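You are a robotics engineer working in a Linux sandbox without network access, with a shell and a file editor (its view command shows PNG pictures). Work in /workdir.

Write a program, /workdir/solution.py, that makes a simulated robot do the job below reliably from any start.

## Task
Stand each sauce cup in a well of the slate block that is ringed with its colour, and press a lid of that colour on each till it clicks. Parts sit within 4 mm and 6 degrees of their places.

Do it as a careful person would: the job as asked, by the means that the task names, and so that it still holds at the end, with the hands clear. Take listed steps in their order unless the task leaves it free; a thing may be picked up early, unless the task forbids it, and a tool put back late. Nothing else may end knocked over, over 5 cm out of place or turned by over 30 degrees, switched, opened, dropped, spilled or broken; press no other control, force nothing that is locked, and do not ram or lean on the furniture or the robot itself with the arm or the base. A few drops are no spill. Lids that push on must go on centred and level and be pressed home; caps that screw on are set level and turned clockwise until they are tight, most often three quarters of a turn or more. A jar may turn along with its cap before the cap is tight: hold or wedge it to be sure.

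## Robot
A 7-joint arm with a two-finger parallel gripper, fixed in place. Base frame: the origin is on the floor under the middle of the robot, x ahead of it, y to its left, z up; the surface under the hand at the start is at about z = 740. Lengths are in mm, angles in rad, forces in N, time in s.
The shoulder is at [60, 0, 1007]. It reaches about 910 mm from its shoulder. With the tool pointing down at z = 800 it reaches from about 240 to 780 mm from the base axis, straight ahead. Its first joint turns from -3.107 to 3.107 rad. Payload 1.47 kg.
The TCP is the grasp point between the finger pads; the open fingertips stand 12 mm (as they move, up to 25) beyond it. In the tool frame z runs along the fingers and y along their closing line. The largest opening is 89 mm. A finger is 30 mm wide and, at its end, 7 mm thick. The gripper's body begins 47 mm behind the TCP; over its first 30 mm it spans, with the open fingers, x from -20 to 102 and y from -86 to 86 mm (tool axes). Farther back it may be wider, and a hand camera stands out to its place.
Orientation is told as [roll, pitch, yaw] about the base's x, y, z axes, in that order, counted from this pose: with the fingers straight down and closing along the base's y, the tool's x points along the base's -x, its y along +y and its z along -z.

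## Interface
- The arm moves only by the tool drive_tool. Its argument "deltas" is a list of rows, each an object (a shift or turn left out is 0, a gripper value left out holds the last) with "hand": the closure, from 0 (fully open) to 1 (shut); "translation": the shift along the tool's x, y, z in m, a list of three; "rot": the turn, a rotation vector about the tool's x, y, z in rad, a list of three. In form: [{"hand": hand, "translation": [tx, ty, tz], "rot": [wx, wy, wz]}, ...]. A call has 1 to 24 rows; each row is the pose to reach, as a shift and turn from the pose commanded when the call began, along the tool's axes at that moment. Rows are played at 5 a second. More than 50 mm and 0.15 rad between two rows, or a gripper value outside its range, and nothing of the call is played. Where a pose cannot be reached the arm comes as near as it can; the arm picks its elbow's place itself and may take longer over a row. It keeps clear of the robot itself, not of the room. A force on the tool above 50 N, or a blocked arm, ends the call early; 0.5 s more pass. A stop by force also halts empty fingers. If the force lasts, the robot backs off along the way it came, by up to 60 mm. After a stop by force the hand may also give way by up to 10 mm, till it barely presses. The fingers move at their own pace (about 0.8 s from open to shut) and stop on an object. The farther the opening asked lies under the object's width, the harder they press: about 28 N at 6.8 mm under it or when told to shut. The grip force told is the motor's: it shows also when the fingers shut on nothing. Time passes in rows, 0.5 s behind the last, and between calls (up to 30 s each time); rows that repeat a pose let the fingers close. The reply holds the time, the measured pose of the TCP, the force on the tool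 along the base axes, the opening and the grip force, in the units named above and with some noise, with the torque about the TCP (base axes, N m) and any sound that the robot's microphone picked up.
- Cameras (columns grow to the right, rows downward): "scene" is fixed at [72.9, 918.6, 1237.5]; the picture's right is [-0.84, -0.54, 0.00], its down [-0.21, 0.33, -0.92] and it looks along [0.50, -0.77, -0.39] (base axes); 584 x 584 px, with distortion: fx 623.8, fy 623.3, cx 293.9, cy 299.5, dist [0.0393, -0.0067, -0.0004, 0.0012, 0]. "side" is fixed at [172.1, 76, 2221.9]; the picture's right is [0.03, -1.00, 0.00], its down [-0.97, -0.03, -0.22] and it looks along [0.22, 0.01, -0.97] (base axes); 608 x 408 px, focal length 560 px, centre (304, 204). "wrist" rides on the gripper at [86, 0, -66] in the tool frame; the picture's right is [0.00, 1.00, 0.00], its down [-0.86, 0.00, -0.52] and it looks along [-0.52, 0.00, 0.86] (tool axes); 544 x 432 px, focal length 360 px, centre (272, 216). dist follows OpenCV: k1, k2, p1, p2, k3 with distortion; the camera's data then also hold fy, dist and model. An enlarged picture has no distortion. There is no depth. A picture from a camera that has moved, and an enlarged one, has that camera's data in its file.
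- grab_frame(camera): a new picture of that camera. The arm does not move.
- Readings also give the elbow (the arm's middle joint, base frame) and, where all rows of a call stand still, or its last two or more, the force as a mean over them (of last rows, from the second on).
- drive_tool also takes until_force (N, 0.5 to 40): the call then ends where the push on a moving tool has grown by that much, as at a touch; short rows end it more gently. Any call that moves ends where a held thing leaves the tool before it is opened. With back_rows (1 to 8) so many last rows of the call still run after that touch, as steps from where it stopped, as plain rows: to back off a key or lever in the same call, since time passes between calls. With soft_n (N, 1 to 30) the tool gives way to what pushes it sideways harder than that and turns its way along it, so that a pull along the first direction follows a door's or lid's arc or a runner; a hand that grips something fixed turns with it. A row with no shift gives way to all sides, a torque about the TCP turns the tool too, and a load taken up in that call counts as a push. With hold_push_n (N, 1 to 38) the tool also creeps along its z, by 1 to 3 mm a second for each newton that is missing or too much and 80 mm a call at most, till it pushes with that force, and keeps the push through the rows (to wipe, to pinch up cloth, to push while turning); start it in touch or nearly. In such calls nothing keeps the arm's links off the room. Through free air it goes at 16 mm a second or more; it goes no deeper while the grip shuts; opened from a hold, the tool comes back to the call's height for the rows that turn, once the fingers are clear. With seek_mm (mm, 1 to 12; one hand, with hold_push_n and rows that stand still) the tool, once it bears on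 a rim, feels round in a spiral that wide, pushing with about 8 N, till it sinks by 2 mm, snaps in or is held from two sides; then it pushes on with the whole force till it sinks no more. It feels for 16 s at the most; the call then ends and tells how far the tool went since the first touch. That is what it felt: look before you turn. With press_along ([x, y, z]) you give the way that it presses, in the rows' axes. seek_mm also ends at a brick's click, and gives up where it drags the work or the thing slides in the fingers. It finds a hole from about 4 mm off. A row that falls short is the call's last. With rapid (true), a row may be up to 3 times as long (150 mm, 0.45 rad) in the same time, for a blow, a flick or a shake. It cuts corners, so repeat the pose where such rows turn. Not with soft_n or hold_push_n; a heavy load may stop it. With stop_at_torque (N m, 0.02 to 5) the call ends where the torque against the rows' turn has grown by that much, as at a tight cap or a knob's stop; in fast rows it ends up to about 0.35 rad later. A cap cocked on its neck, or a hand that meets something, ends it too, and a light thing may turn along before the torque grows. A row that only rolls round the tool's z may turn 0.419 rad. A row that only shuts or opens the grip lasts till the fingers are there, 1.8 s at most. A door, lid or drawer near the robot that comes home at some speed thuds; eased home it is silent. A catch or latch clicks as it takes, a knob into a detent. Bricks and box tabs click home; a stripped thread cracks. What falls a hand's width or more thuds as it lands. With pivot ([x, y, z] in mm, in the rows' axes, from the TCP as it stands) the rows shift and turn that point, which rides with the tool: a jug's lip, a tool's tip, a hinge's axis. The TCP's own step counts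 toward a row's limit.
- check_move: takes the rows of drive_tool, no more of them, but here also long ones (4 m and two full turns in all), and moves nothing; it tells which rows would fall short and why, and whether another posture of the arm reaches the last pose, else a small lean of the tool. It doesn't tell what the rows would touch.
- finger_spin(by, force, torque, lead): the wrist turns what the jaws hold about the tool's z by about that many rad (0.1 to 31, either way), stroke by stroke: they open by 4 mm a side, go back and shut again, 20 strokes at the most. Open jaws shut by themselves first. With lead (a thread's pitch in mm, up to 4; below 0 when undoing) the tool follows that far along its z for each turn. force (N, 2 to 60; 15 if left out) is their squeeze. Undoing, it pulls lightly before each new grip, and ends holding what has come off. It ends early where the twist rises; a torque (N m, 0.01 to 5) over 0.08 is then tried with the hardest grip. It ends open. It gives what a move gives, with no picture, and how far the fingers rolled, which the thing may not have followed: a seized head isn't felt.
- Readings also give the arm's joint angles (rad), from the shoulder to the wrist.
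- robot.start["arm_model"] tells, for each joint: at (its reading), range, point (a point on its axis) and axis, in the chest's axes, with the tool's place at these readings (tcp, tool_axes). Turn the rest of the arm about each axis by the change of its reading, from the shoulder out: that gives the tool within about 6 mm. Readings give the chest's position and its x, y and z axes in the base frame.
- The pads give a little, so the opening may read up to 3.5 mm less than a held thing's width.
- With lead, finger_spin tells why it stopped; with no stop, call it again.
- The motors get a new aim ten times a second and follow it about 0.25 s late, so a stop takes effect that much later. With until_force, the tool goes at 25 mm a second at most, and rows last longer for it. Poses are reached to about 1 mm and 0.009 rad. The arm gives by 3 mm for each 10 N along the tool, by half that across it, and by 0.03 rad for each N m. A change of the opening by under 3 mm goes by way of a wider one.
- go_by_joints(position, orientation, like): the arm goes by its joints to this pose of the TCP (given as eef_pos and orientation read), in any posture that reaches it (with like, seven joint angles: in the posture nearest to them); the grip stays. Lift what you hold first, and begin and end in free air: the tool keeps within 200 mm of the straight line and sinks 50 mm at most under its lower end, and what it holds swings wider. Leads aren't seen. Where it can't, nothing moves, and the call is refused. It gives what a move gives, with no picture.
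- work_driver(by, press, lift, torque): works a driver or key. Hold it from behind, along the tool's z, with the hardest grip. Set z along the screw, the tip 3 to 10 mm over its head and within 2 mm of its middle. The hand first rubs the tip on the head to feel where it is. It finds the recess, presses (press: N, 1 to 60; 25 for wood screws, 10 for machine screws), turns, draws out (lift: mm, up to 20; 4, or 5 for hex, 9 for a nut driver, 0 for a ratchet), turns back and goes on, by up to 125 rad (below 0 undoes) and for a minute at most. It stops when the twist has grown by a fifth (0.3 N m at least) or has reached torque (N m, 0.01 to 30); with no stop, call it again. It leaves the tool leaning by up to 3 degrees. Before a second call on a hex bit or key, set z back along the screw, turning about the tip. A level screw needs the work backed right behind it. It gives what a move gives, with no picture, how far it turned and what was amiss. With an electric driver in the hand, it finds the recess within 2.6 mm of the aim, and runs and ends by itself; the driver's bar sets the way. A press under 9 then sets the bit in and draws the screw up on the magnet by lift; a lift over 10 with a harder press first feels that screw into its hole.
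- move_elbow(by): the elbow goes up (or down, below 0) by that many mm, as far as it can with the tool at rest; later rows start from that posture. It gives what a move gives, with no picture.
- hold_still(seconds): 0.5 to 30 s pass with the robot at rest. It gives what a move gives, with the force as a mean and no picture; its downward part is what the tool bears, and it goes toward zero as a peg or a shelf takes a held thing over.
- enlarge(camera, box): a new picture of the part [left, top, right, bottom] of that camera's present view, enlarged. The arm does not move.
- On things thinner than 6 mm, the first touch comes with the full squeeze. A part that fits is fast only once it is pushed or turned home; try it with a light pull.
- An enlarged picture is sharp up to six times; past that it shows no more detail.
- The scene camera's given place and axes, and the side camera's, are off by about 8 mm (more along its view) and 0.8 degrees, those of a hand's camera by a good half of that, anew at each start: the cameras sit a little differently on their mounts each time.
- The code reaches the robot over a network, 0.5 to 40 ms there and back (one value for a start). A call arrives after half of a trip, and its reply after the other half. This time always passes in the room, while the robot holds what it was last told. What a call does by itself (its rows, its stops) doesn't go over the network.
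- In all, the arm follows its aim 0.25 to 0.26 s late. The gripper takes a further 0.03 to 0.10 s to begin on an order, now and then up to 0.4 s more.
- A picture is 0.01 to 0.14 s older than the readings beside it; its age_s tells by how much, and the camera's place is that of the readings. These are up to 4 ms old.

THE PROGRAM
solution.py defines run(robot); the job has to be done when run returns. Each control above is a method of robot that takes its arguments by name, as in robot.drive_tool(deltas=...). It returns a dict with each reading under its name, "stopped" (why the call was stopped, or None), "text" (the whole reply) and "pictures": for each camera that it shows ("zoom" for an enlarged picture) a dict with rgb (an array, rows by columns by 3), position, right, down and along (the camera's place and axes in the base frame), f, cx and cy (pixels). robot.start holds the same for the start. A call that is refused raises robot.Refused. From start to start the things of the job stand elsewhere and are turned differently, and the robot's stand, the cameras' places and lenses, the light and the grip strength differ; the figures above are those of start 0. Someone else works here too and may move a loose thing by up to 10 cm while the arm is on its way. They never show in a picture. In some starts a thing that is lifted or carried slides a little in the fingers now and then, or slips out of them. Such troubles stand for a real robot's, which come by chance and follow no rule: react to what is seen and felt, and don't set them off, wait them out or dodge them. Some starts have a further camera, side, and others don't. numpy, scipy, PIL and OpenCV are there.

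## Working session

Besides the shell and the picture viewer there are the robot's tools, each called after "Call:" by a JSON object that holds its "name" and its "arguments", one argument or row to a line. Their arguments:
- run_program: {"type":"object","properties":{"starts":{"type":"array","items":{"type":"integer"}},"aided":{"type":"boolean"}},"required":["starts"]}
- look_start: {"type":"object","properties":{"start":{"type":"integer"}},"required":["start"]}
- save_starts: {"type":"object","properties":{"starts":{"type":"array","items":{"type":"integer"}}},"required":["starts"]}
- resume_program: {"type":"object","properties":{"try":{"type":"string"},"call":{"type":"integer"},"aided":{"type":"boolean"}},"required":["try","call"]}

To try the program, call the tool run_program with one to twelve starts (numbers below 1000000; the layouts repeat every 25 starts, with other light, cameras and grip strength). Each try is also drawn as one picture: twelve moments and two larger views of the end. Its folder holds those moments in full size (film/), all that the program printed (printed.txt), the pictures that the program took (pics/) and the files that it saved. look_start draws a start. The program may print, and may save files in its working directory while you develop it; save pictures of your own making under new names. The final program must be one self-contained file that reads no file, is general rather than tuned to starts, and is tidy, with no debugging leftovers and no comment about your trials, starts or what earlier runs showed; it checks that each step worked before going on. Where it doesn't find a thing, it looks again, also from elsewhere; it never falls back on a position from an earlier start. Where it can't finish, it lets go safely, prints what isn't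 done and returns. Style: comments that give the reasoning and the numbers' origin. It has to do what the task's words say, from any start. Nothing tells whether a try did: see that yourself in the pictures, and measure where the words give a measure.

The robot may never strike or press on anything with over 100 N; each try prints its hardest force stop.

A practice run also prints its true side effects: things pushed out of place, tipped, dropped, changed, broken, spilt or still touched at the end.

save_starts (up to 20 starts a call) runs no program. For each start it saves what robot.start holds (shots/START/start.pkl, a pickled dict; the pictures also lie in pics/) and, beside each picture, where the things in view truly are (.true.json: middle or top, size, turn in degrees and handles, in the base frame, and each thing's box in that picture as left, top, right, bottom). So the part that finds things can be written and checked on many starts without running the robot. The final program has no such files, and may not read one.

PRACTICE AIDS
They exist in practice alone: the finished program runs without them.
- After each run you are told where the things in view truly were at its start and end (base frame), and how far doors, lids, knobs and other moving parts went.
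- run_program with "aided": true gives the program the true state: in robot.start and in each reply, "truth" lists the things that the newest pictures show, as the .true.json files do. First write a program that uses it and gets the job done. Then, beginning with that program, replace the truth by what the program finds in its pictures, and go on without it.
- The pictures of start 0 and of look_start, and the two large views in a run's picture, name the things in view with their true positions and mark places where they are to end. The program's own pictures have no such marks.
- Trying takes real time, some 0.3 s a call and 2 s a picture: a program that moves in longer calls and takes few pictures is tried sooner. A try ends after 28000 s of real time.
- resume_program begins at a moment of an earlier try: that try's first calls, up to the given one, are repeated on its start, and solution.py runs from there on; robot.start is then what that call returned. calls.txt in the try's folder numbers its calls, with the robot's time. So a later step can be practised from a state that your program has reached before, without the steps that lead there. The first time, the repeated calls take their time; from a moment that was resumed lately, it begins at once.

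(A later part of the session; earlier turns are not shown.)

```bash
cd /workdir && awk '/!!.*not in the fingers/{f=1} f' runs/023_start210/log.txt | grep 'weak\|inspect\|to_grip\|survey\|set_down\|truth tartar' | head -24 | cut -c1-150; grep '^.253. take\|^.296. take' runs/023_start210/log.txt | cut -c1-70; echo; awk '/!!.*not in the fingers/{f=1} f' runs/023_start213/log.txt | grep 'weak\|inspect\|to_grip\|survey\|set_down' | head -14 | cut -c1-150;grep '^.199. take' runs/023_start213/log.txt | cut -c1-70; echo;  awk '/!!.*not in the fingers/{f=1} f' runs/023_start209/log.txt | grep 'weak\|inspect\|to_grip\|survey\|set_down' | head -9 | cut -c1-150; echo; grep -h ' seek ' runs/023*/log.txt | cut -c1-120
```

```text
[253]    weak cream cup [521.4   8.3 761.3] T6.3 False 0.54
[253]    weak cream cup [559.8 107.  762. ] T75.1 True 0.37
[253] inspect [cream cup [523.    7.9 757.9] T0.0] -> None  1.1s
[296] survey [] -> [V52, V53, V54, V55, V56, V57, V58, V59, V60, V61]  0.3s
[304] inspect [cream cup [562.4 100.1 761. ] T80.5] -> cream cup [562.5 100.1 761.1] T80.1  0.5s
[305] to_grip [cream cup [562.5 100.1 761.1] T80.1] -> Hold([590.1  88.1 772.7] lean26 tw-0.53 sl94 op59.0 way1)  0.6s
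[314]       truth tartar sauce cup (562.0, 100.0, 761.0) 80
[315]       truth tartar sauce cup (559.0, 97.0, 828.0) 80
[316]       truth tartar sauce cup (560.0, 97.0, 828.0) 80
[317]       truth tartar sauce cup (367.0, 205.0, 827.0) 1
[318]       truth tartar sauce cup (368.0, 205.0, 767.0) 1
[319]       truth tartar sauce cup (367.0, 206.0, 758.0) 1
[320]       truth tartar sauce cup (367.0, 206.0, 758.0) 0
[321] set_down [] -> None  0.1s
[329] inspect [cream cup [367.3 205.5 758.6] T0.2] -> cream cup [367.5 205.7 758.2] T1.0  0.5s
[330] to_grip [cream cup [367.5 205.7 758.2] T1.0] -> Hold([367.5 206.1 787.1] lean1 tw0.04 sl351 op65.0 way1)  0.2s
[339]       truth tartar sauce cup (368.0, 205.0, 758.0) 0
[340]       truth tartar sauce cup (367.0, 205.0, 827.0) 0
[342]       truth tartar sauce cup (519.0, 9.0, 829.0) 1
[345]       truth tartar sauce cup (519.0, 6.0, 798.0) 1
[346]       truth tartar sauce cup (521.0, 9.0, 789.0) 1
[347]       truth tartar sauce cup (520.0, 7.0, 770.0) 1
[348]       truth tartar sauce cup (520.0, 7.0, 770.0) 0
[367] inspect [red lid [ 588.3 -222.2  751.6] T5.6] -> red lid [ 588.  -222.3  752.9] T0.4  0.9s
[253] take_stock [[V50, V51]] -> None red lid [ 666.5 -346.3  749.3] T
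[296] take_stock [[V52, V53, V54, V55, V56, V57, V58, V59, V60, V61], 

[199]    weak cream cup [646.3 211.1 758.8] T8.8 False 0.27
[199]    weak cream cup [595.6 330.4 762. ] T5.1 True 0.45
[199] inspect [cream cup [647.  212.  758.7] T0.0] -> None  1.3s
[207] inspect [yellow cup [618.  447.1 766.3] T0.5] -> yellow cup [617.7 447.5 766.1] T0.9  1.4s
[208] to_grip [yellow cup [617.7 447.5 766.1] T0.9] -> Hold([616.5 446.  796.8] lean8 tw-0.05 sl46 op65.0 way1)  0.3s
[237] inspect [cream cup [602.4 328.7 770. ] T80.4] -> cream cup [602.3 328.7 769.7] T80.4  0.6s
[238] to_grip [cream cup [602.3 328.7 769.7] T80.4] -> Hold([630.8 331.3 781.2] lean17 tw-0.34 sl23 op65.0 way1)  0.5s
[254] set_down [] -> None  0.1s
[262] inspect [cream cup [378.5 333.3 758.8] T0.3] -> cream cup [379.7 333.8 759. ] T1.0  0.5s
[263] to_grip [cream cup [379.7 333.8 759. ] T1.0] -> Hold([379.8 334.3 787.8] lean1 tw0.04 sl257 op65.0 way1)  0.3s
[300] inspect [red lid [438.3  75.4 746. ] T1.1] -> red lid [438.   75.2 745.8] T0.9  0.5s
[301] to_grip [red lid [438.   75.2 745.8] T0.9] -> Hold([437.7  75.3 764.3] lean1 tw0.01 sl343 op72.0 way1)  0.2s
[328] inspect [red lid [ 405.  -107.6  749.6] T8.7] -> red lid [ 404.8 -108.   745.9] T1.1  0.6s
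[329] to_grip [red lid [ 404.8 -108.   745.9] T1.1] -> Hold([ 404.5 -107.9  764.4] lean1 tw-0.01 sl368 op72.0 way1)  0.2s
[199] take_stock [[V40, V41]] -> None yellow lid [ 491.1 -180.3  752.6

[242]    weak red cup [497.5 119.3 753. ] T17.3 False 0.11
[242] inspect [red cup [501.8 124.6 758.5] T0.0] -> None  0.7s
[285] survey [] -> [V51, V52, V53, V54, V55, V56, V57, V58, V59, V60]  0.3s
[293] inspect [red cup [394.  412.3 761.7] T80.6] -> red cup [393.8 412.5 762.1] T78.7  0.5s
[294] to_grip [red cup [393.8 412.5 762.1] T78.7] -> Hold([364.6 424.5 773.8] lean41 tw1.77 sl219 op65.0 way1)  0.4s
[331] inspect [cream lid [ 701.9 -175.9  753.8] T0.5] -> cream lid [ 701.8 -176.3  753.5] T0.4  0.8s
[332] to_grip [cream lid [ 701.8 -176.3  753.5] T0.4] -> Hold([ 701.7 -176.2  771.9] lean0 tw-0.27 sl61 op72.0 way1)  0.3s
[359] inspect [red lid [ 602.3 -258.2  753.8] T0.4] -> red lid [ 602.  -258.1  753.4] T0.4  0.8s
[360] to_grip [red lid [ 602.  -258.1  753.4] T0.4] -> Hold([ 601.8 -258.1  771.9] lean0 tw0.02 sl126 op72.0 way1)  0.2s

[379] seek [2.50, 13.00] -> None at [647.   87.2 805.3] ['snap'] stopped in row 3: it sank and bears again, or is held f
[308] seek [2.50, 13.00] -> None at [404.7 161.2 808. ] ['snap'] stopped in row 3: it sank and bears again, or is held f
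[366] seek [2.50, 13.00] -> None at [324.4 137.  806.4] ['snap'] stopped in row 3: it sank and bears again, or is held f
[395] seek [2.50, 13.00] -> None at [505.  110.3 805.8] ['snap'] stopped in row 3: it sank and bears again, or is held f
[406] seek [2.50, 13.00] -> None at [549.8  49.4 804.2] ['snap'] stopped in row 3: it sank and bears again, or is held f
[314] seek [2.50, 13.00] -> None at [648.  137.6 806.5] ['snap'] stopped in row 3: it sank and bears again, or is held f
[400] seek [2.50, 13.00] -> None at [563.4  56.5 809.8] ['snap'] stopped in row 3: it sank and bears again, or is held f
[433] seek [2.50, 13.00] -> None at [649.1 -30.2 805.7] ['snap'] stopped in row 3: it sank and bears again, or is held f
[321] seek [2.50, 13.00] -> None at [644.7 -43.4 805.4] ['snap'] stopped in row 3: it sank and bears again, or is held f
[292] seek [2.50, 13.00] -> None at [376.2 -30.8 806.6] ['snap'] stopped in row 3: it sank and bears again, or is held f
[349] seek [2.50, 13.00] -> None at [539.4   1.8 806.1] ['snap'] stopped in row 3: it sank and bears again, or is held f
[406] seek [2.50, 13.00] -> None at [470.8 -94.3 806.7] ['snap'] stopped in row 3: it sank and bears again, or is held f
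[376] seek [2.50, 13.00] -> None at [355.5 -57.1 806.7] ['snap'] stopped in row 3: it sank and bears again, or is held f
```

```bash
cd /workdir; ls; wc -l src/*.py; cat dev/build.sh
```

```text
dev
pics
runs
shots
solution.py
src
start0
  333 src/p1_geom.py
  365 src/p2_vision.py
  170 src/p3_parts.py
  151 src/p4_scene.py
  149 src/p5_plan.py
  434 src/p6_job.py
 1602 total
#!/bin/sh
# dev/build.sh [final]
cd /workdir; cat src/p[1-9]*.py > solution.py
[ "$1" = final ] || cat dev/wrap.py >> solution.py
python3 -c "import solution"; rm -rf __pycache__
```

```bash
cd /workdir; cat src/p1_geom.py
```

```text
"""Stand six sauce cups in the ringed wells of a slate block and snap their lids on.

The hand camera does all the looking. It is first calibrated on the block's rings. Each
part is then measured from close by, gripped in a pose that is in reach and clear of its
neighbours, measured again in the fingers, and set down by touch. Every step is checked by
sight, touch or sound, and one that failed is done again from a fresh look.

Lengths are in mm, angles in rad and forces in N, in the robot's base frame.
"""
from collections import namedtuple
from contextlib import suppress
from copy import copy
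from functools import cached_property, lru_cache, partial
from itertools import islice, product
from operator import itemgetter

import cv2
import numpy as np
from scipy.ndimage import gaussian_filter1d, minimum_filter1d
from scipy.spatial.transform import Rotation

# Sizes of the things, as measured with the calibrated camera, the jaws and by touch.
BLOCK_SIZE = (250.0, 170.0, 28.0)
WELL_PITCH = 82.0
WELL_DEPTH = 16.0
RING_RADII = (24.0, 33.0)
RING_HEIGHT = 28.6              # the rings stand a little proud of the slate
BOARD_SIZE = (250.0, 200.0, 8.0)
LEAFLET_SIZE = (193.0, 420.0, 265.0)    # depth of its foot, width, height
LEAFLET_SLOPE = 134.0           # how far the sheet's top lies behind its lower edge
LEAFLET_PROP = 320.0            # the width of the prop behind the sheet
LEAFLET_FOOT = 4.0              # the thickness of the card that it stands on
RADIUS = {"cup": 24.5, "lid": 28.0}
HEIGHT = {"cup": 36.0, "lid": 9.5}
LID_OVERLAP = 6.0               # a lid that is home reaches this far under the cup's rim

# From the robot's description.
TABLE_GUESS = 740.0             # refined by the calibration
FULL_OPENING = 89.0
PAD_HALF_WIDTH = 15.0
TOOL_DOWN = np.diag([-1.0, 1.0, -1.0])
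CAMERA_PLACE = np.array([86.0, 0.0, -66.0])
CAMERA_ALONG = np.array([-0.517, 0.0, 0.856])
ROWS_PER_CALL = 24
ROW_SHIFT, ROW_TURN = 42.0, 0.13        # a little under the limits, 50 mm and 0.15 rad

UP = np.array([0.0, 0.0, 1.0])


class Stuck(Exception):
    """A step cannot be done as things are; the message tells why."""


# --------------------------------------------------------------------------- geometry

def unit(v):
    v = np.asarray(v, float)
    return v / np.maximum(np.linalg.norm(v, axis=-1, keepdims=True), 1e-12)


def length(v):
    return float(np.linalg.norm(v))


def wrap(angle):
    return (angle + np.pi) % (2 * np.pi) - np.pi


def angle_between(a, b):
    return float(np.arccos(np.clip(unit(a) @ unit(b), -1, 1)))


def turn(rotvec):
    return Rotation.from_rotvec(rotvec).as_matrix()


def turn_between(a, b):
    """The rotation vector, in a's axes, that takes the axes a to the axes b."""
    return Rotation.from_matrix(a.T @ b).as_rotvec()


def swing(a, b):
    """The rotation vector of the shortest turn from direction a to direction b."""
    axis = np.cross(a, b)
    if length(axis) < 1e-9:
        axis = np.cross(a, np.eye(3)[np.argmin(np.abs(a))])
    return unit(axis) * angle_between(a, b)


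def circle(radius, height, count):
    angles = np.linspace(0, 2 * np.pi, count, endpoint=False)
    return np.c_[radius * np.cos(angles), radius * np.sin(angles), np.full(count, height)]


class Pose(namedtuple("Pose", "pos rot")):
    """A place and three axes (the columns of rot)."""

    def outer(self, points):
        return np.asarray(points) @ self.rot.T + self.pos

    def inner(self, points):
        return (np.asarray(points) - self.pos) @ self.rot

    def then(self, other):
        return Pose(self.outer(other.pos), self.rot @ other.rot)

    def inverse(self):
        return Pose(-self.pos @ self.rot, self.rot.T)

    def shifted(self, by):
        return Pose(self.pos + by, self.rot)

    @property
    def axis(self):
        return self.rot[:, 2]


def level_pose(x=0.0, y=0.0, z=0.0, yaw=0.0):
    return Pose(np.array([x, y, z], float), turn(UP * yaw))


class Box(namedtuple("Box", "pose low high")):
    """An obstacle that spans low..high in the axes of its pose."""

    def distance(self, points):
        local = self.pose.inner(points)
        return _outside_by(np.maximum(np.subtract(self.low, local), local - self.high))


class Drum(namedtuple("Drum", "pose radius height")):
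    """A cylindrical obstacle that stands on its pose."""

    def distance(self, points):
        x, y, z = self.pose.inner(points).T
        return _outside_by(np.c_[np.hypot(x, y) - self.radius, np.maximum(-z, z - self.height)])


def _outside_by(excess):
    """Signed distance from a solid, given how far each point exceeds each of its bounds."""
    return np.linalg.norm(np.maximum(excess, 0), axis=1) + np.minimum(excess.max(axis=1), 0)


def slab(pose, size, margin=0.0):
    """A box that stands on its pose, wider all round by the margin."""
    half_x, half_y = size[0] / 2 + margin, size[1] / 2 + margin
    return Box(pose, (-half_x, -half_y, -500.0), (half_x, half_y, size[2]))


def clearance(points, obstacles):
    return min((float(o.distance(points).min()) for o in obstacles), default=np.inf)


def tip_length(opening):
    """How far the fingertips stand beyond the TCP.

    The fingers ride on 55 mm links, which gives the described 12 mm when they are open and
    25 mm at most, at an opening of 18 mm.
    """
    return np.sqrt(55.0 ** 2 - (opening / 2 - 9.0) ** 2) - 29.9


def finger_boxes(opening):
    """Fingertips, fingers and links as (low, high) corners in the tool frame."""
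    gap, tip = opening / 2, tip_length(opening)
    boxes = []
    # Half width, inner and outer face from the pad, and extent behind the tip, from pictures.
    for half, inner, outer, front, back in ((15, 0, 7, 0, 12), (15, 0, 14, 12, 36),
                                            (15, 0, 26, 36, 58), (12, 10, 44, 62, 100)):
        boxes.append(((-half, gap + inner, tip - back), (half, gap + outer, tip - front)))
        boxes.append(((-half, -gap - outer, tip - back), (half, -gap - inner, tip - front)))
    return boxes


# The gripper's body in two steps, the box on its back, the wrist, the camera and its stalk.
BODY_BOXES = (((-26, -51, -80), (26, 51, -47)), ((-36, -51, -150), (36, 51, -80)),
              ((-56, -25, -125), (-33, 25, -79)), ((-42, -50, -290), (42, 50, -150)),
              ((72, -15, -92), (104, 15, -52)), ((36, -6, -125), (72, 6, -80)))


def box_skin(low, high, spacing):
    """Points on the faces of a box."""
    ticks = [np.linspace(a, b, int(np.ceil((b - a) / spacing)) + 1) for a, b in zip(low, high)]
    grid = np.stack(np.meshgrid(*ticks), axis=-1).reshape(-1, 3)
    return grid[((grid == low) | (grid == high)).any(axis=1)]


@lru_cache(maxsize=None)
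def hand_points(opening):
    """Points on the hand's surface, closer together on the fingers, which work near things."""
    return np.vstack([box_skin(*box, 10) for box in finger_boxes(opening)[:4]]
                     + [box_skin(*box, 16) for box in finger_boxes(opening)[4:]]
                     + [box_skin(*box, 26) for box in BODY_BOXES])


WRIST_BALL = 55 * unit(box_skin((-1, -1, -1), (1, 1, 1), 1))


# --------------------------------------------------------------------------- the arm

class Arm:
    """Moves the tool through poses of the base frame and keeps the newest readings."""

    def __init__(self, robot):
        self.robot = robot
        self.sounds = []
        self._read(robot.start)
        model = robot.start["arm_model"]
        point = np.array(model["point"])
        self.shoulder = point[1] + robot.start["chest position"]
        self.span = length(point[3] - point[1]) + length(point[4] - point[3])
        self.wrist_offset = length(np.cross(point[6] - point[4], model["axis"][6]))
        self.hand_length = abs((model["tcp"] - point[4]) @ model["axis"][6])

    def _read(self, reply):
        rot = Rotation.from_euler("xyz", reply["orientation"]).as_matrix() @ TOOL_DOWN
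        self.pose = Pose(np.array(reply["eef_pos"], float), rot)
        self.opening = reply["opening"]
        self.force = np.array(reply.get("mean force", reply["contact_force"]))
        self.last_joint = reply["joint angles"][6]
        self.stopped = reply["stopped"]
        if "heard" in reply:
            self.sounds.append(str(reply["heard"]))

    def wrist(self, pose):
        """The wrist joint lies behind the tool and off its axis, on the shoulder's side."""
        side = unit(pose.inner(self.shoulder)[:2])
        return pose.outer(np.r_[side * self.wrist_offset, -self.hand_length])

    def slack(self, pose):
        """How much of the arm's span from shoulder to wrist is left over at this pose."""
        return self.span - length(self.wrist(pose) - self.shoulder)

    def room(self, pose, points, obstacles):
        """How far the wrist, and the points that ride with the tool, keep from the obstacles."""
        return clearance(np.vstack([pose.outer(points), self.wrist(pose) + WRIST_BALL]), obstacles)

    def bearing(self, pos):
        return np.arctan2(pos[1] - self.shoulder[1], pos[0] - self.shoulder[0])

    def lean_and_twist(self, pose):
        """Splits the tool's turn into a lean from the vertical and a twist about its axis.

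        With no twist the camera points away from the robot and the last joint is in the
        middle of its range; that joint reads about minus the twist.
        """
        lean = swing(-UP, pose.axis)
        level = turn(-lean) @ pose.rot
        return lean, wrap(np.arctan2(level[1, 0], level[0, 0]) - self.bearing(pose.pos))

    def compose(self, pos, lean, twist):
        yaw = twist + self.bearing(pos) + np.pi
        return Pose(np.asarray(pos, float), turn(lean) @ turn(UP * yaw) @ TOOL_DOWN)

    def path(self, goals, shift=ROW_SHIFT):
        """Poses, one for each row, along straight lines through the goals.

        The twist is blended, not the shortest turn taken, so that the last joint never has
        to pass its end stop.
        """
        pos = self.pose.pos
        lean, twist = self.lean_and_twist(self.pose)
        twist = wrap(twist + self.last_joint) - self.last_joint
        poses = [self.pose]
        for goal in goals:
            goal_lean, goal_twist = self.lean_and_twist(goal)
            count = max(1, int(np.ceil(length(goal.pos - pos) / shift)))
            while True:
                leg = [self.compose(pos + (goal.pos - pos) * t, lean + (goal_lean - lean) * t,
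                                    twist + (goal_twist - twist) * t)
                       for t in np.arange(1, count + 1) / count]
                worst = max(length(turn_between(a.rot, b.rot))
                            for a, b in zip(poses[-1:] + leg, leg))
                if worst <= ROW_TURN:
                    break
                count = int(np.ceil(count * worst / ROW_TURN))
            poses += leg
            pos, lean, twist = goal.pos, goal_lean, goal_twist
        return poses[1:]

    def _rows(self, poses, opening=None):
        """Rows count from the measured pose, so each call also takes out the last one's error."""
        grip = {} if opening is None else {"hand": float(1 - opening / FULL_OPENING)}
        return [{"translation": (self.pose.inner(p.pos) / 1000).tolist(),
                 "rot": turn_between(self.pose.rot, p.rot).tolist(), **grip} for p in poses]

    def _call(self, control, **arguments):
        try:
            self._read(control(**arguments))
        except self.robot.Refused as refusal:
            raise Stuck(f"a move was refused: {refusal}") from refusal

    def play(self, poses, opening=None, **options):
        """Plays the poses; tells whether they ran to their end."""
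        for first in range(0, len(poses), ROWS_PER_CALL):
            rows = self._rows(poses[first:first + ROWS_PER_CALL], opening)
            self._call(self.robot.drive_tool, deltas=rows, **options)
            if self.stopped:
                return False
        return True

    def move(self, *goals, shift=ROW_SHIFT, **options):
        return self.play(self.path(goals, shift), **options)

    def grip(self, opening):
        self.play([self.pose], opening)

    def rest(self):
        self._read(self.robot.hold_still(seconds=0.5))

    def seek(self, width, push):
        """Bears down and feels round in a spiral till the held thing sinks in."""
        self.play([self.pose] * 3, seek_mm=width, hold_push_n=push, press_along=(-UP @ self.pose.rot).tolist())

    def unwind(self, pos):
        """Goes by the joints to point down at pos, with the elbow up and the wrist untwisted.

        In that posture the arm is farthest from the table and all joints from their stops.
        """
        bearing = self.bearing(pos)
        self._call(self.robot.go_by_joints, position=pos.tolist(),
                   orientation=[0.0, 0.0, float(wrap(bearing + np.pi))],
                   like=[float(bearing), -0.3, 0.0, 2.1, 0.0, 1.3, 0.0])

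    def can_reach(self, goals):
        """Asks the robot whether it would get through the goals from where it is."""
        poses = self.path(goals)
        stride = int(np.ceil(len(poses) / ROWS_PER_CALL))
        try:
            reply = self.robot.check_move(deltas=self._rows(poses[::-stride][::-1]))
        except self.robot.Refused:
            return False
        return "fall short" not in reply["text"]
```

```bash
cd /workdir; cat src/p6_job.py
```

```text
# --------------------------------------------------------------------------- the job

MOST_SETBACKS, MOST_FRUITLESS = 16, 9
TOUCH = 4.0             # ten times the noise of the force reading
SNAP_PUSH = 16.0        # lids click at 11 to 13 N; the pads begin to slide at about 15 N
FIRM_PUSH = 25.0
SEEK_WIDTH, SEEK_PUSH = 2.5, 13.0       # a spiral wider than the cup's play would tip the cup
MOST_SLANT = 0.72       # a part held more aslant hides the block from the camera: it is gripped anew


class Job:
    def __init__(self, robot):
        self.robot = robot
        self.arm = Arm(robot)
        self.scene = Scene()
        self.planner = Planner(self.arm, self.scene)
        self.mount_error = level_pose()
        self.wood = None
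        self.held = None        # the part in the fingers, with its pose in the tool's axes
        self.surveys = self.setbacks = 0

    # ---- moving

    def load(self):
        """The points that ride with the tool."""
        points = hand_points(round(self.arm.opening))
        return points if self.held is None else np.vstack([points, self.held.skin])

    def carried(self):
        """The held part where it is now."""
        return self.held._replace(pose=self.arm.pose.then(self.held.pose))

    def check_hold(self):
        """Pads give by up to 3.5 mm; with less opening than that, the part has gone."""
        if self.held is not None and self.arm.opening < 2 * RADIUS[self.held.kind] - 8:
            part, self.held = self.carried(), None
            self.scene.loose.append(part._replace(pose=level_pose(*part.middle[:2], self.scene.table)))
            raise Stuck(f"the {part} is not in the fingers")

    def go(self, *way, **options):
        if not self.arm.move(*way, **options):
            why = self.arm.stopped
            self.arm.rest()
            self.check_hold()
            raise Stuck(f"the arm was stopped: {why}")
        self.check_hold()

    def feel(self, goal, force, shift):
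        """Creeps toward the goal by so much a row; tells whether something stopped it."""
        stopped = not self.arm.move(goal, shift=shift, until_force=force)
        self.check_hold()
        return stopped

    def rise(self):
        hover = self.planner.hover(self.arm.pose, self.load())
        if length(hover.pos - self.arm.pose.pos) > 4:
            self.go(hover, shift=15)

    def unwind(self):
        """Rows leave the elbow wherever it drifts to; this puts it back, high up near the robot."""
        arm = self.arm
        home = arm.shoulder * [1, 1, 0] + turn(UP * arm.bearing(arm.pose.pos)) @ [400, 0, self.scene.table + 300]
        with suppress(Stuck):
            if length(arm.pose.pos - home) > 130:
                self.go(*self.planner.way_to(arm.compose(home, np.zeros(3), 0), self.load()) or [])
            if length(arm.pose.pos - home) < 130:
                arm.unwind(home)

    def let_go(self, opening):
        part, self.held = self.carried(), None
        self.arm.grip(opening)
        return part

    # ---- looking

    def look(self):
        """A picture is up to 0.14 s older than its pose, so the arm comes to rest first."""
        self.arm.rest()
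        picture = self.robot.grab_frame(camera="wrist")["pictures"]["wrist"]
        view = View(picture, self.arm.pose, self.arm.opening, self.mount_error, self.wood)
        self.scene.mask_leaflet(view)
        return view

    def look_at(self, target, distance, twists=(None, None)):
        """Views of the target from several sides. Empty fingers open wide, out of the picture."""
        views = []
        for twist in twists:
            way = self.planner.to_see(target, distance, self.load(), views[-1] if views else None, twist)
            if way:
                self.go(*way, opening=None if self.held else FULL_OPENING)
                views.append(self.look())
        if not views:
            raise Stuck("no pose in reach shows the place")
        return views

    def survey(self):
        """Views of the whole table from 500 mm over it, on a far and a near arc.

        The tool stays above the leaflet's top. Every other survey looks from between the
        stations of the last, and from lower down.
        """
        arm, other = self.arm, self.surveys % 2
        self.surveys += 1
        self.unwind()
        far = [(b, 490, 42) for b in ((55, 33, 11, -11, -33, -55) if other else (42, 21, 0, -21, -42))]
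        near = [(b, 410, 24) for b in ((-54, -18, 18, 54) if other else (-36, 0, 36))]
        side = 1 if arm.pose.pos[1] > 0 else -1
        views = []
        for bearing, reach, lean in far + near:
            outward = turn(UP * side * np.radians(bearing))
            pos = arm.shoulder * [1, 1, 0] + outward @ [reach, 0, self.scene.table + 390 - 60 * other]
            way = self.planner.way_to(arm.compose(pos, outward @ [0, -np.radians(lean), 0], 0), self.load())
            if way:
                self.go(*way, opening=None if self.held else FULL_OPENING)
                views.append(self.look())
        if not views:
            raise Stuck("the arm cannot get up over the table")
        return views

    def get_to_know(self):
        """Calibrates the camera and finds everything on the table."""
        scene, views = self.scene, []
        while (scene.block is None or scene.leaflet is None) and self.surveys < 2:
            views = self.survey()
            self.wood = wood_tone(views)
            for view in views:
                view.wood = self.wood
            scene.block = find_block(views, scene.table)
            scene.leaflet = scene.leaflet or find_leaflet(views, scene.table)
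        if scene.block is None:
            raise Stuck("the slate block is not to be seen")
        close = self.look_at(scene.block.outer(UP * RING_HEIGHT), 280, (1.8, 0.6, -0.6, -1.8))
        self.mount_error, (scene.block, score) = calibrate(views + close, scene.block)
        if score < SURE:
            raise Stuck("the camera cannot be calibrated on the block")
        scene.table = scene.block.pos[2]
        scene.rings = ring_colours(close, scene.block)
        scene.leaflet = find_leaflet(views, scene.table) or scene.leaflet
        for view in views:
            scene.mask_leaflet(view)
        scene.tabletop = find_tabletop(views, scene.table, scene.tabletop)
        scene.boards = find_boards(views, scene.table)
        scene.take_stock(views)

    def look_round(self):
        """A later survey, which also finds the block if it has been moved."""
        scene, views = self.scene, self.survey()
        if self.held is not None:
            views = [v.without([self.held._replace(pose=v.tool.then(self.held.pose))]) for v in views]
        if not (scene.track_block(views) or scene.refind_block(views)):
            raise Stuck("the slate block is not to be seen")
        scene.tabletop = find_tabletop(views, scene.table, scene.tabletop)
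        scene.boards = find_boards(views, scene.table)
        return views

    def search(self, kind):
        """The loose parts that wells wait for, nearest first. Lacking any, it surveys anew."""
        scene = self.scene
        # The last survey also follows up faint spots.
        for least in (None, CLEAR_SPOT, CLEAR_SPOT / 2):
            if least:
                scene.take_stock(self.look_round(), least)
            parts = [p for p in scene.loose if p.kind == kind and scene.open_wells(kind, p.colour)]
            if parts:
                break
        return sorted(parts, key=lambda p: length(p.middle - self.arm.pose.pos))

    def inspect(self, guess):
        """Measures a part and its neighbours from close by. Gives None if it is not there."""
        self.scene.take_stock(self.look_at(guess.middle, 215))
        alike = [p for p in self.scene.loose if str(p) == str(guess) and length(p.middle - guess.middle) < 45]
        return min(alike, key=lambda p: length(p.middle - guess.middle), default=None)

    def measure_held(self, view):
        """A part can slide along the pads and swing about the line between them."""
        tool, expected = view.tool, self.carried()
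        freedom = {"doubt": (4, 1, 4, 0.03, 0.08, 0.03), "axes": tool.rot}
        part, score = best_fit([view], [expected], **freedom)
        if score < 0.7:
            hinge = expected.pose.outer(UP * GRIP_HEIGHT[expected.kind])
            guesses = [part_at(expected.kind, expected.colour, hinge + tool.rot @ [x, 0, z],
                               GRIP_HEIGHT[expected.kind], turn(tool.rot[:, 1] * pitch) @ expected.pose.axis)
                       for x, z in ((0, 0), (-7, 0), (7, 0), (0, 7))
                       for pitch in (0, -0.25, 0.25, -0.55, 0.55, -0.9, 0.9)]
            other, other_score = best_fit([view], guesses, **freedom)
            if other_score > score + 0.05:
                part, score = other, other_score
        if score < LIKELY:
            raise Stuck(f"the {expected} cannot be made out in the fingers")
        self.held = part._replace(pose=tool.inverse().then(part.pose))

    def measure_seated(self, views, kind, well):
        """Tells whether the views show such a part in its place, and notes just where."""
        guess = Part(kind, self.scene.rings[well], self.scene.seat(kind, well))
        part, score = best_fit(views, [guess], doubt=(3, 3, 0.3, 0.03, 0.03, 0))
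        seated = score > LIKELY and self.scene.sits_in(part, well)
        if seated and kind == "cup":
            self.scene.note_placed(part, well)
        return seated

    # ---- handling

    def confirm(self, part):
        """The part as a new picture shows it; someone may have moved it since the last."""
        seen, score = best_fit([self.look()], [part], doubt=(3, 3, 0.5, 0.02, 0.02, 0.02))
        if score < LIKELY or length(seen.middle - part.middle) > 4:
            raise Stuck(f"the {part} is no longer where it was")
        return seen

    def pick(self, part):
        hold = self.planner.to_grip(part)
        if hold is None:
            raise Stuck(f"the fingers cannot get at the {part}")
        self.go(*hold.way, opening=hold.opening)
        # Three stages, since each takes out the error of the one before.
        self.go(hold.hover)
        self.confirm(part)
        for gap, shift in ((12, 5), (0, 3)):
            goal = hold.pose.shifted(unit(hold.hover.pos - hold.pose.pos) * gap)
            if self.feel(goal, TOUCH, shift):
                raise Stuck(f"the fingers met something on the way to the {part}")
        seen = self.confirm(part)
        self.arm.grip(0)
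        self.scene.forget(part)
        in_hand = self.arm.pose.inverse().then(seen.pose)
        centring = [0, -in_hand.outer(UP * GRIP_HEIGHT[part.kind])[1], 0]
        self.held = part._replace(pose=in_hand.shifted(centring))
        self.check_hold()
        self.rise()

    def aim(self, well):
        """Brings the held part over its place, and there measures it and the block.

        Gives the hold at which the part will be home.
        """
        scene, kind, looked_round = self.scene, self.held.kind, False
        for _ in range(5):
            hold = self.planner.to_put(self.held, scene.seat(kind, well))
            if hold is None:
                raise Stuck(f"the {self.held} cannot be put in place as it is held")
            self.go(*hold.way)
            view = self.look()
            self.check_hold()
            self.measure_held(view)
            if not scene.track_block([view.without([self.carried()])]) and not looked_round:
                self.look_round()
                looked_round = True
                continue
            now = self.carried().pose
            seat = Pose(scene.seat(kind, well).pos, turn(swing(now.axis, UP)) @ now.rot)
            home = seat.then(self.held.pose.inverse())
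            # A larger correction is planned, and measured, anew.
            if length(home.pos - hold.pose.pos) < 4 and length(turn_between(home.rot, hold.pose.rot)) < 0.1:
                return hold._replace(pose=home)
        raise Stuck(f"the {self.held} does not come to rest over its place")

    def insert(self, well):
        """Lowers the held part into its place till it touches, and gives the hold there.

        What misses stops on a rim, short of home by nearly the whole depth that it should go
        in. The tapered cups have 4 mm of play for that, but a lid has only 1 mm, which is
        about the arm's accuracy: it may have to feel its way.
        """
        arm, kind = self.arm, self.held.kind
        depth = WELL_DEPTH if kind == "cup" else LID_OVERLAP
        for _ in range(2):
            hold = self.aim(well)
            nearly_home = hold.pose.pos[2] + 3
            arm.sounds.clear()
            touched = any(self.feel(hold.pose.shifted(UP * gap), TOUCH, shift)
                          for gap, shift in ((depth + 12, 5), (depth + 3, 3), (-5, 1.2)))
            if kind == "lid" and touched and not self.clicked() and arm.pose.pos[2] > nearly_home:
                arm.seek(SEEK_WIDTH, SEEK_PUSH)
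            if self.clicked() or touched and arm.pose.pos[2] < nearly_home:
                return hold
            self.rise()
        if kind == "lid":
            self.scene.strike_off("cup", well)
        raise Stuck(f"the {self.held} does not go into its place")

    def clicked(self):
        return any("snap" in sound or "click" in sound for sound in self.arm.sounds)

    def stand_cup(self, well):
        hold = self.insert(well)
        cup = self.let_go(hold.opening)
        self.scene.loose.append(cup)
        self.rise()
        if not self.measure_seated([self.look()], "cup", well):
            raise Stuck(f"the {cup} does not sit in its well")
        self.scene.forget(cup)

    def press_lid(self, well):
        """A lid let go on the rim would cock, so it is pushed home while still held."""
        hold = self.insert(well)
        if not self.clicked():
            # The arm gives by 3 mm for each 10 N.
            self.feel(self.arm.pose.shifted(-UP * (2 + 0.3 * SNAP_PUSH)), SNAP_PUSH, 1)
        lid = self.let_go(hold.opening)
        self.scene.loose.append(lid)
        self.rise()
        if not self.clicked() and self.measure_seated([self.look()], "lid", well):
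            self.press_with_fingertips(well)
        if not self.clicked():
            raise Stuck(f"the {lid} does not click")
        self.scene.forget(lid)
        self.scene.note_placed(lid, well)

    def press_with_fingertips(self, well):
        """For a grip too weak to push a lid home: the shut fingers press on its middle."""
        arm = self.arm
        top = self.scene.seat("lid", well).pos + UP * (HEIGHT["lid"] + tip_length(0))
        outward = turn(UP * arm.bearing(top))
        pose = min((arm.compose(top, outward @ [0, -lean, 0], twist)
                    for lean, twist in product((0, 0.15, 0.3), (0, -0.8, 0.8, -1.6, 1.6))),
                   key=lambda p: self.planner.strain(p) + 10 * (arm.room(p, hand_points(0), self.scene.airspace()[1:]) < 5))
        arm.grip(0)
        way = self.planner.way_to(self.planner.hover(pose, hand_points(0)), hand_points(0), [pose])
        if way is None:
            raise Stuck("the fingertips cannot get at the lid")
        self.go(*way)
        self.feel(pose.shifted(UP * 5), TOUCH, 4)
        self.feel(pose.shifted(-UP * (3 + 0.3 * FIRM_PUSH)), FIRM_PUSH, 1)
        self.rise()

    def set_down(self):
        """Puts the held part on a free spot, to be gripped anew.

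        It is put upright if the hand can lean that far. If not, a cup is laid down with its
        mouth to one side, where the next hold can lean well over the mouth.
        """
        kind, colour, _ = self.held
        tilts = (0, LYING_TILT, -LYING_TILT) if kind == "cup" else (0,)
        for tilt, spot in product(tilts, self.planner.free_spots()[:12:3]):
            outward = unit((spot - self.arm.shoulder) * [1, 1, 0])
            target = part_at(kind, colour, spot, HEIGHT[kind] / 2, turn(outward * tilt) @ UP)
            hold = self.planner.to_put(self.held, target.pose.shifted(UP * (spot[2] - target.skin[:, 2].min())))
            if hold:
                self.go(*hold.way)
                break
        self.lower_and_let_go()

    def lower_and_let_go(self):
        drop = self.carried().skin[:, 2].min() - self.scene.table
        start = self.arm.pose
        if not self.feel(start.shifted(-UP * (drop - 10)), TOUCH, 4):
            self.feel(start.shifted(-UP * (drop + 10)), TOUCH, 1.2)
        self.scene.loose.append(self.let_go(2 * (RADIUS[self.held.kind] + RELEASE_GAP)))
        self.rise()

    def recover(self):
        """Gets the hand empty and up in free air, wherever a step broke off."""
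        for last_resort in (False, False, True):
            with suppress(Stuck):
                if self.held is not None and last_resort:
                    self.lower_and_let_go()
                self.rise()
                if self.held is not None:
                    self.set_down()
                return

    def review_block(self):
        """Looks the block over, and strikes off what is not in its place after all."""
        scene = self.scene
        views = self.look_at(scene.block.outer(UP * RING_HEIGHT), 300)
        if not scene.track_block(views):
            self.look_round()
            views = self.look_at(scene.block.outer(UP * RING_HEIGHT), 300)
        for kind, well in list(scene.placed):
            covered = kind == "cup" and ("lid", well) in scene.placed
            if not (covered or self.measure_seated(views, kind, well)
                    or self.measure_seated(self.look_at(scene.placed_part(kind, well).face, 215), kind, well)):
                scene.strike_off(kind, well)

    def place_next(self, kind, candidates, choice):
        """Places one of the candidates, unless something has fallen on the block and must go first."""
        scene = self.scene
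        queue = [p for p in scene.loose if scene.over_block(p.middle)] + candidates
        part = self.inspect(queue[choice % len(queue)])
        if part is None:
            return
        self.pick(part)
        # The farthest well first, so that later parts are not carried over it.
        wells = sorted(scene.open_wells(kind, part.colour),
                       key=lambda w: -length(scene.seat(kind, w).pos - part.pose.pos))
        if part.kind != kind or not wells or angle_between(self.held.pose.axis, -UP) > MOST_SLANT:
            self.set_down()
        else:
            (self.stand_cup if kind == "cup" else self.press_lid)(wells[choice % len(wells)])

    def place_all(self, kind):
        """Places the parts of one kind. After three fruitless turns another part is tried."""
        fruitless = 0
        while self.scene.open_wells(kind) and fruitless < MOST_FRUITLESS and self.setbacks < MOST_SETBACKS:
            candidates = self.search(kind)
            if not candidates:
                return
            before = len(self.scene.placed)
            self.attempt(self.place_next, kind, candidates, fruitless // 3)
            fruitless = 0 if len(self.scene.placed) > before else fruitless + 1

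    def attempt(self, step, *arguments):
        try:
            step(*arguments)
        except Stuck as why:
            print(f"Setback: {why}.")
            self.setbacks += 1
            self.recover()

    def undone(self):
        if not self.scene.rings:
            return ["all cups and lids"]
        return [f"a {ring} {kind}" for kind in ("cup", "lid") for well, ring in enumerate(self.scene.rings)
                if (kind, well) not in self.scene.placed]

    def work(self):
        """All cups, then all lids, with a look at each result; again if something is amiss."""
        for _ in range(3):
            if not self.scene.rings:
                self.attempt(self.get_to_know)
            for kind in ("cup", "lid"):
                if self.scene.open_wells(kind):
                    self.attempt(self.place_all, kind)
                    self.attempt(self.review_block)


def run(robot):
    job = Job(robot)
    job.work()
    undone = job.undone()
    print("Not in place: " + ", ".join(undone) + "." if undone
          else "All cups stand in their wells, and all lids have clicked on.")
```

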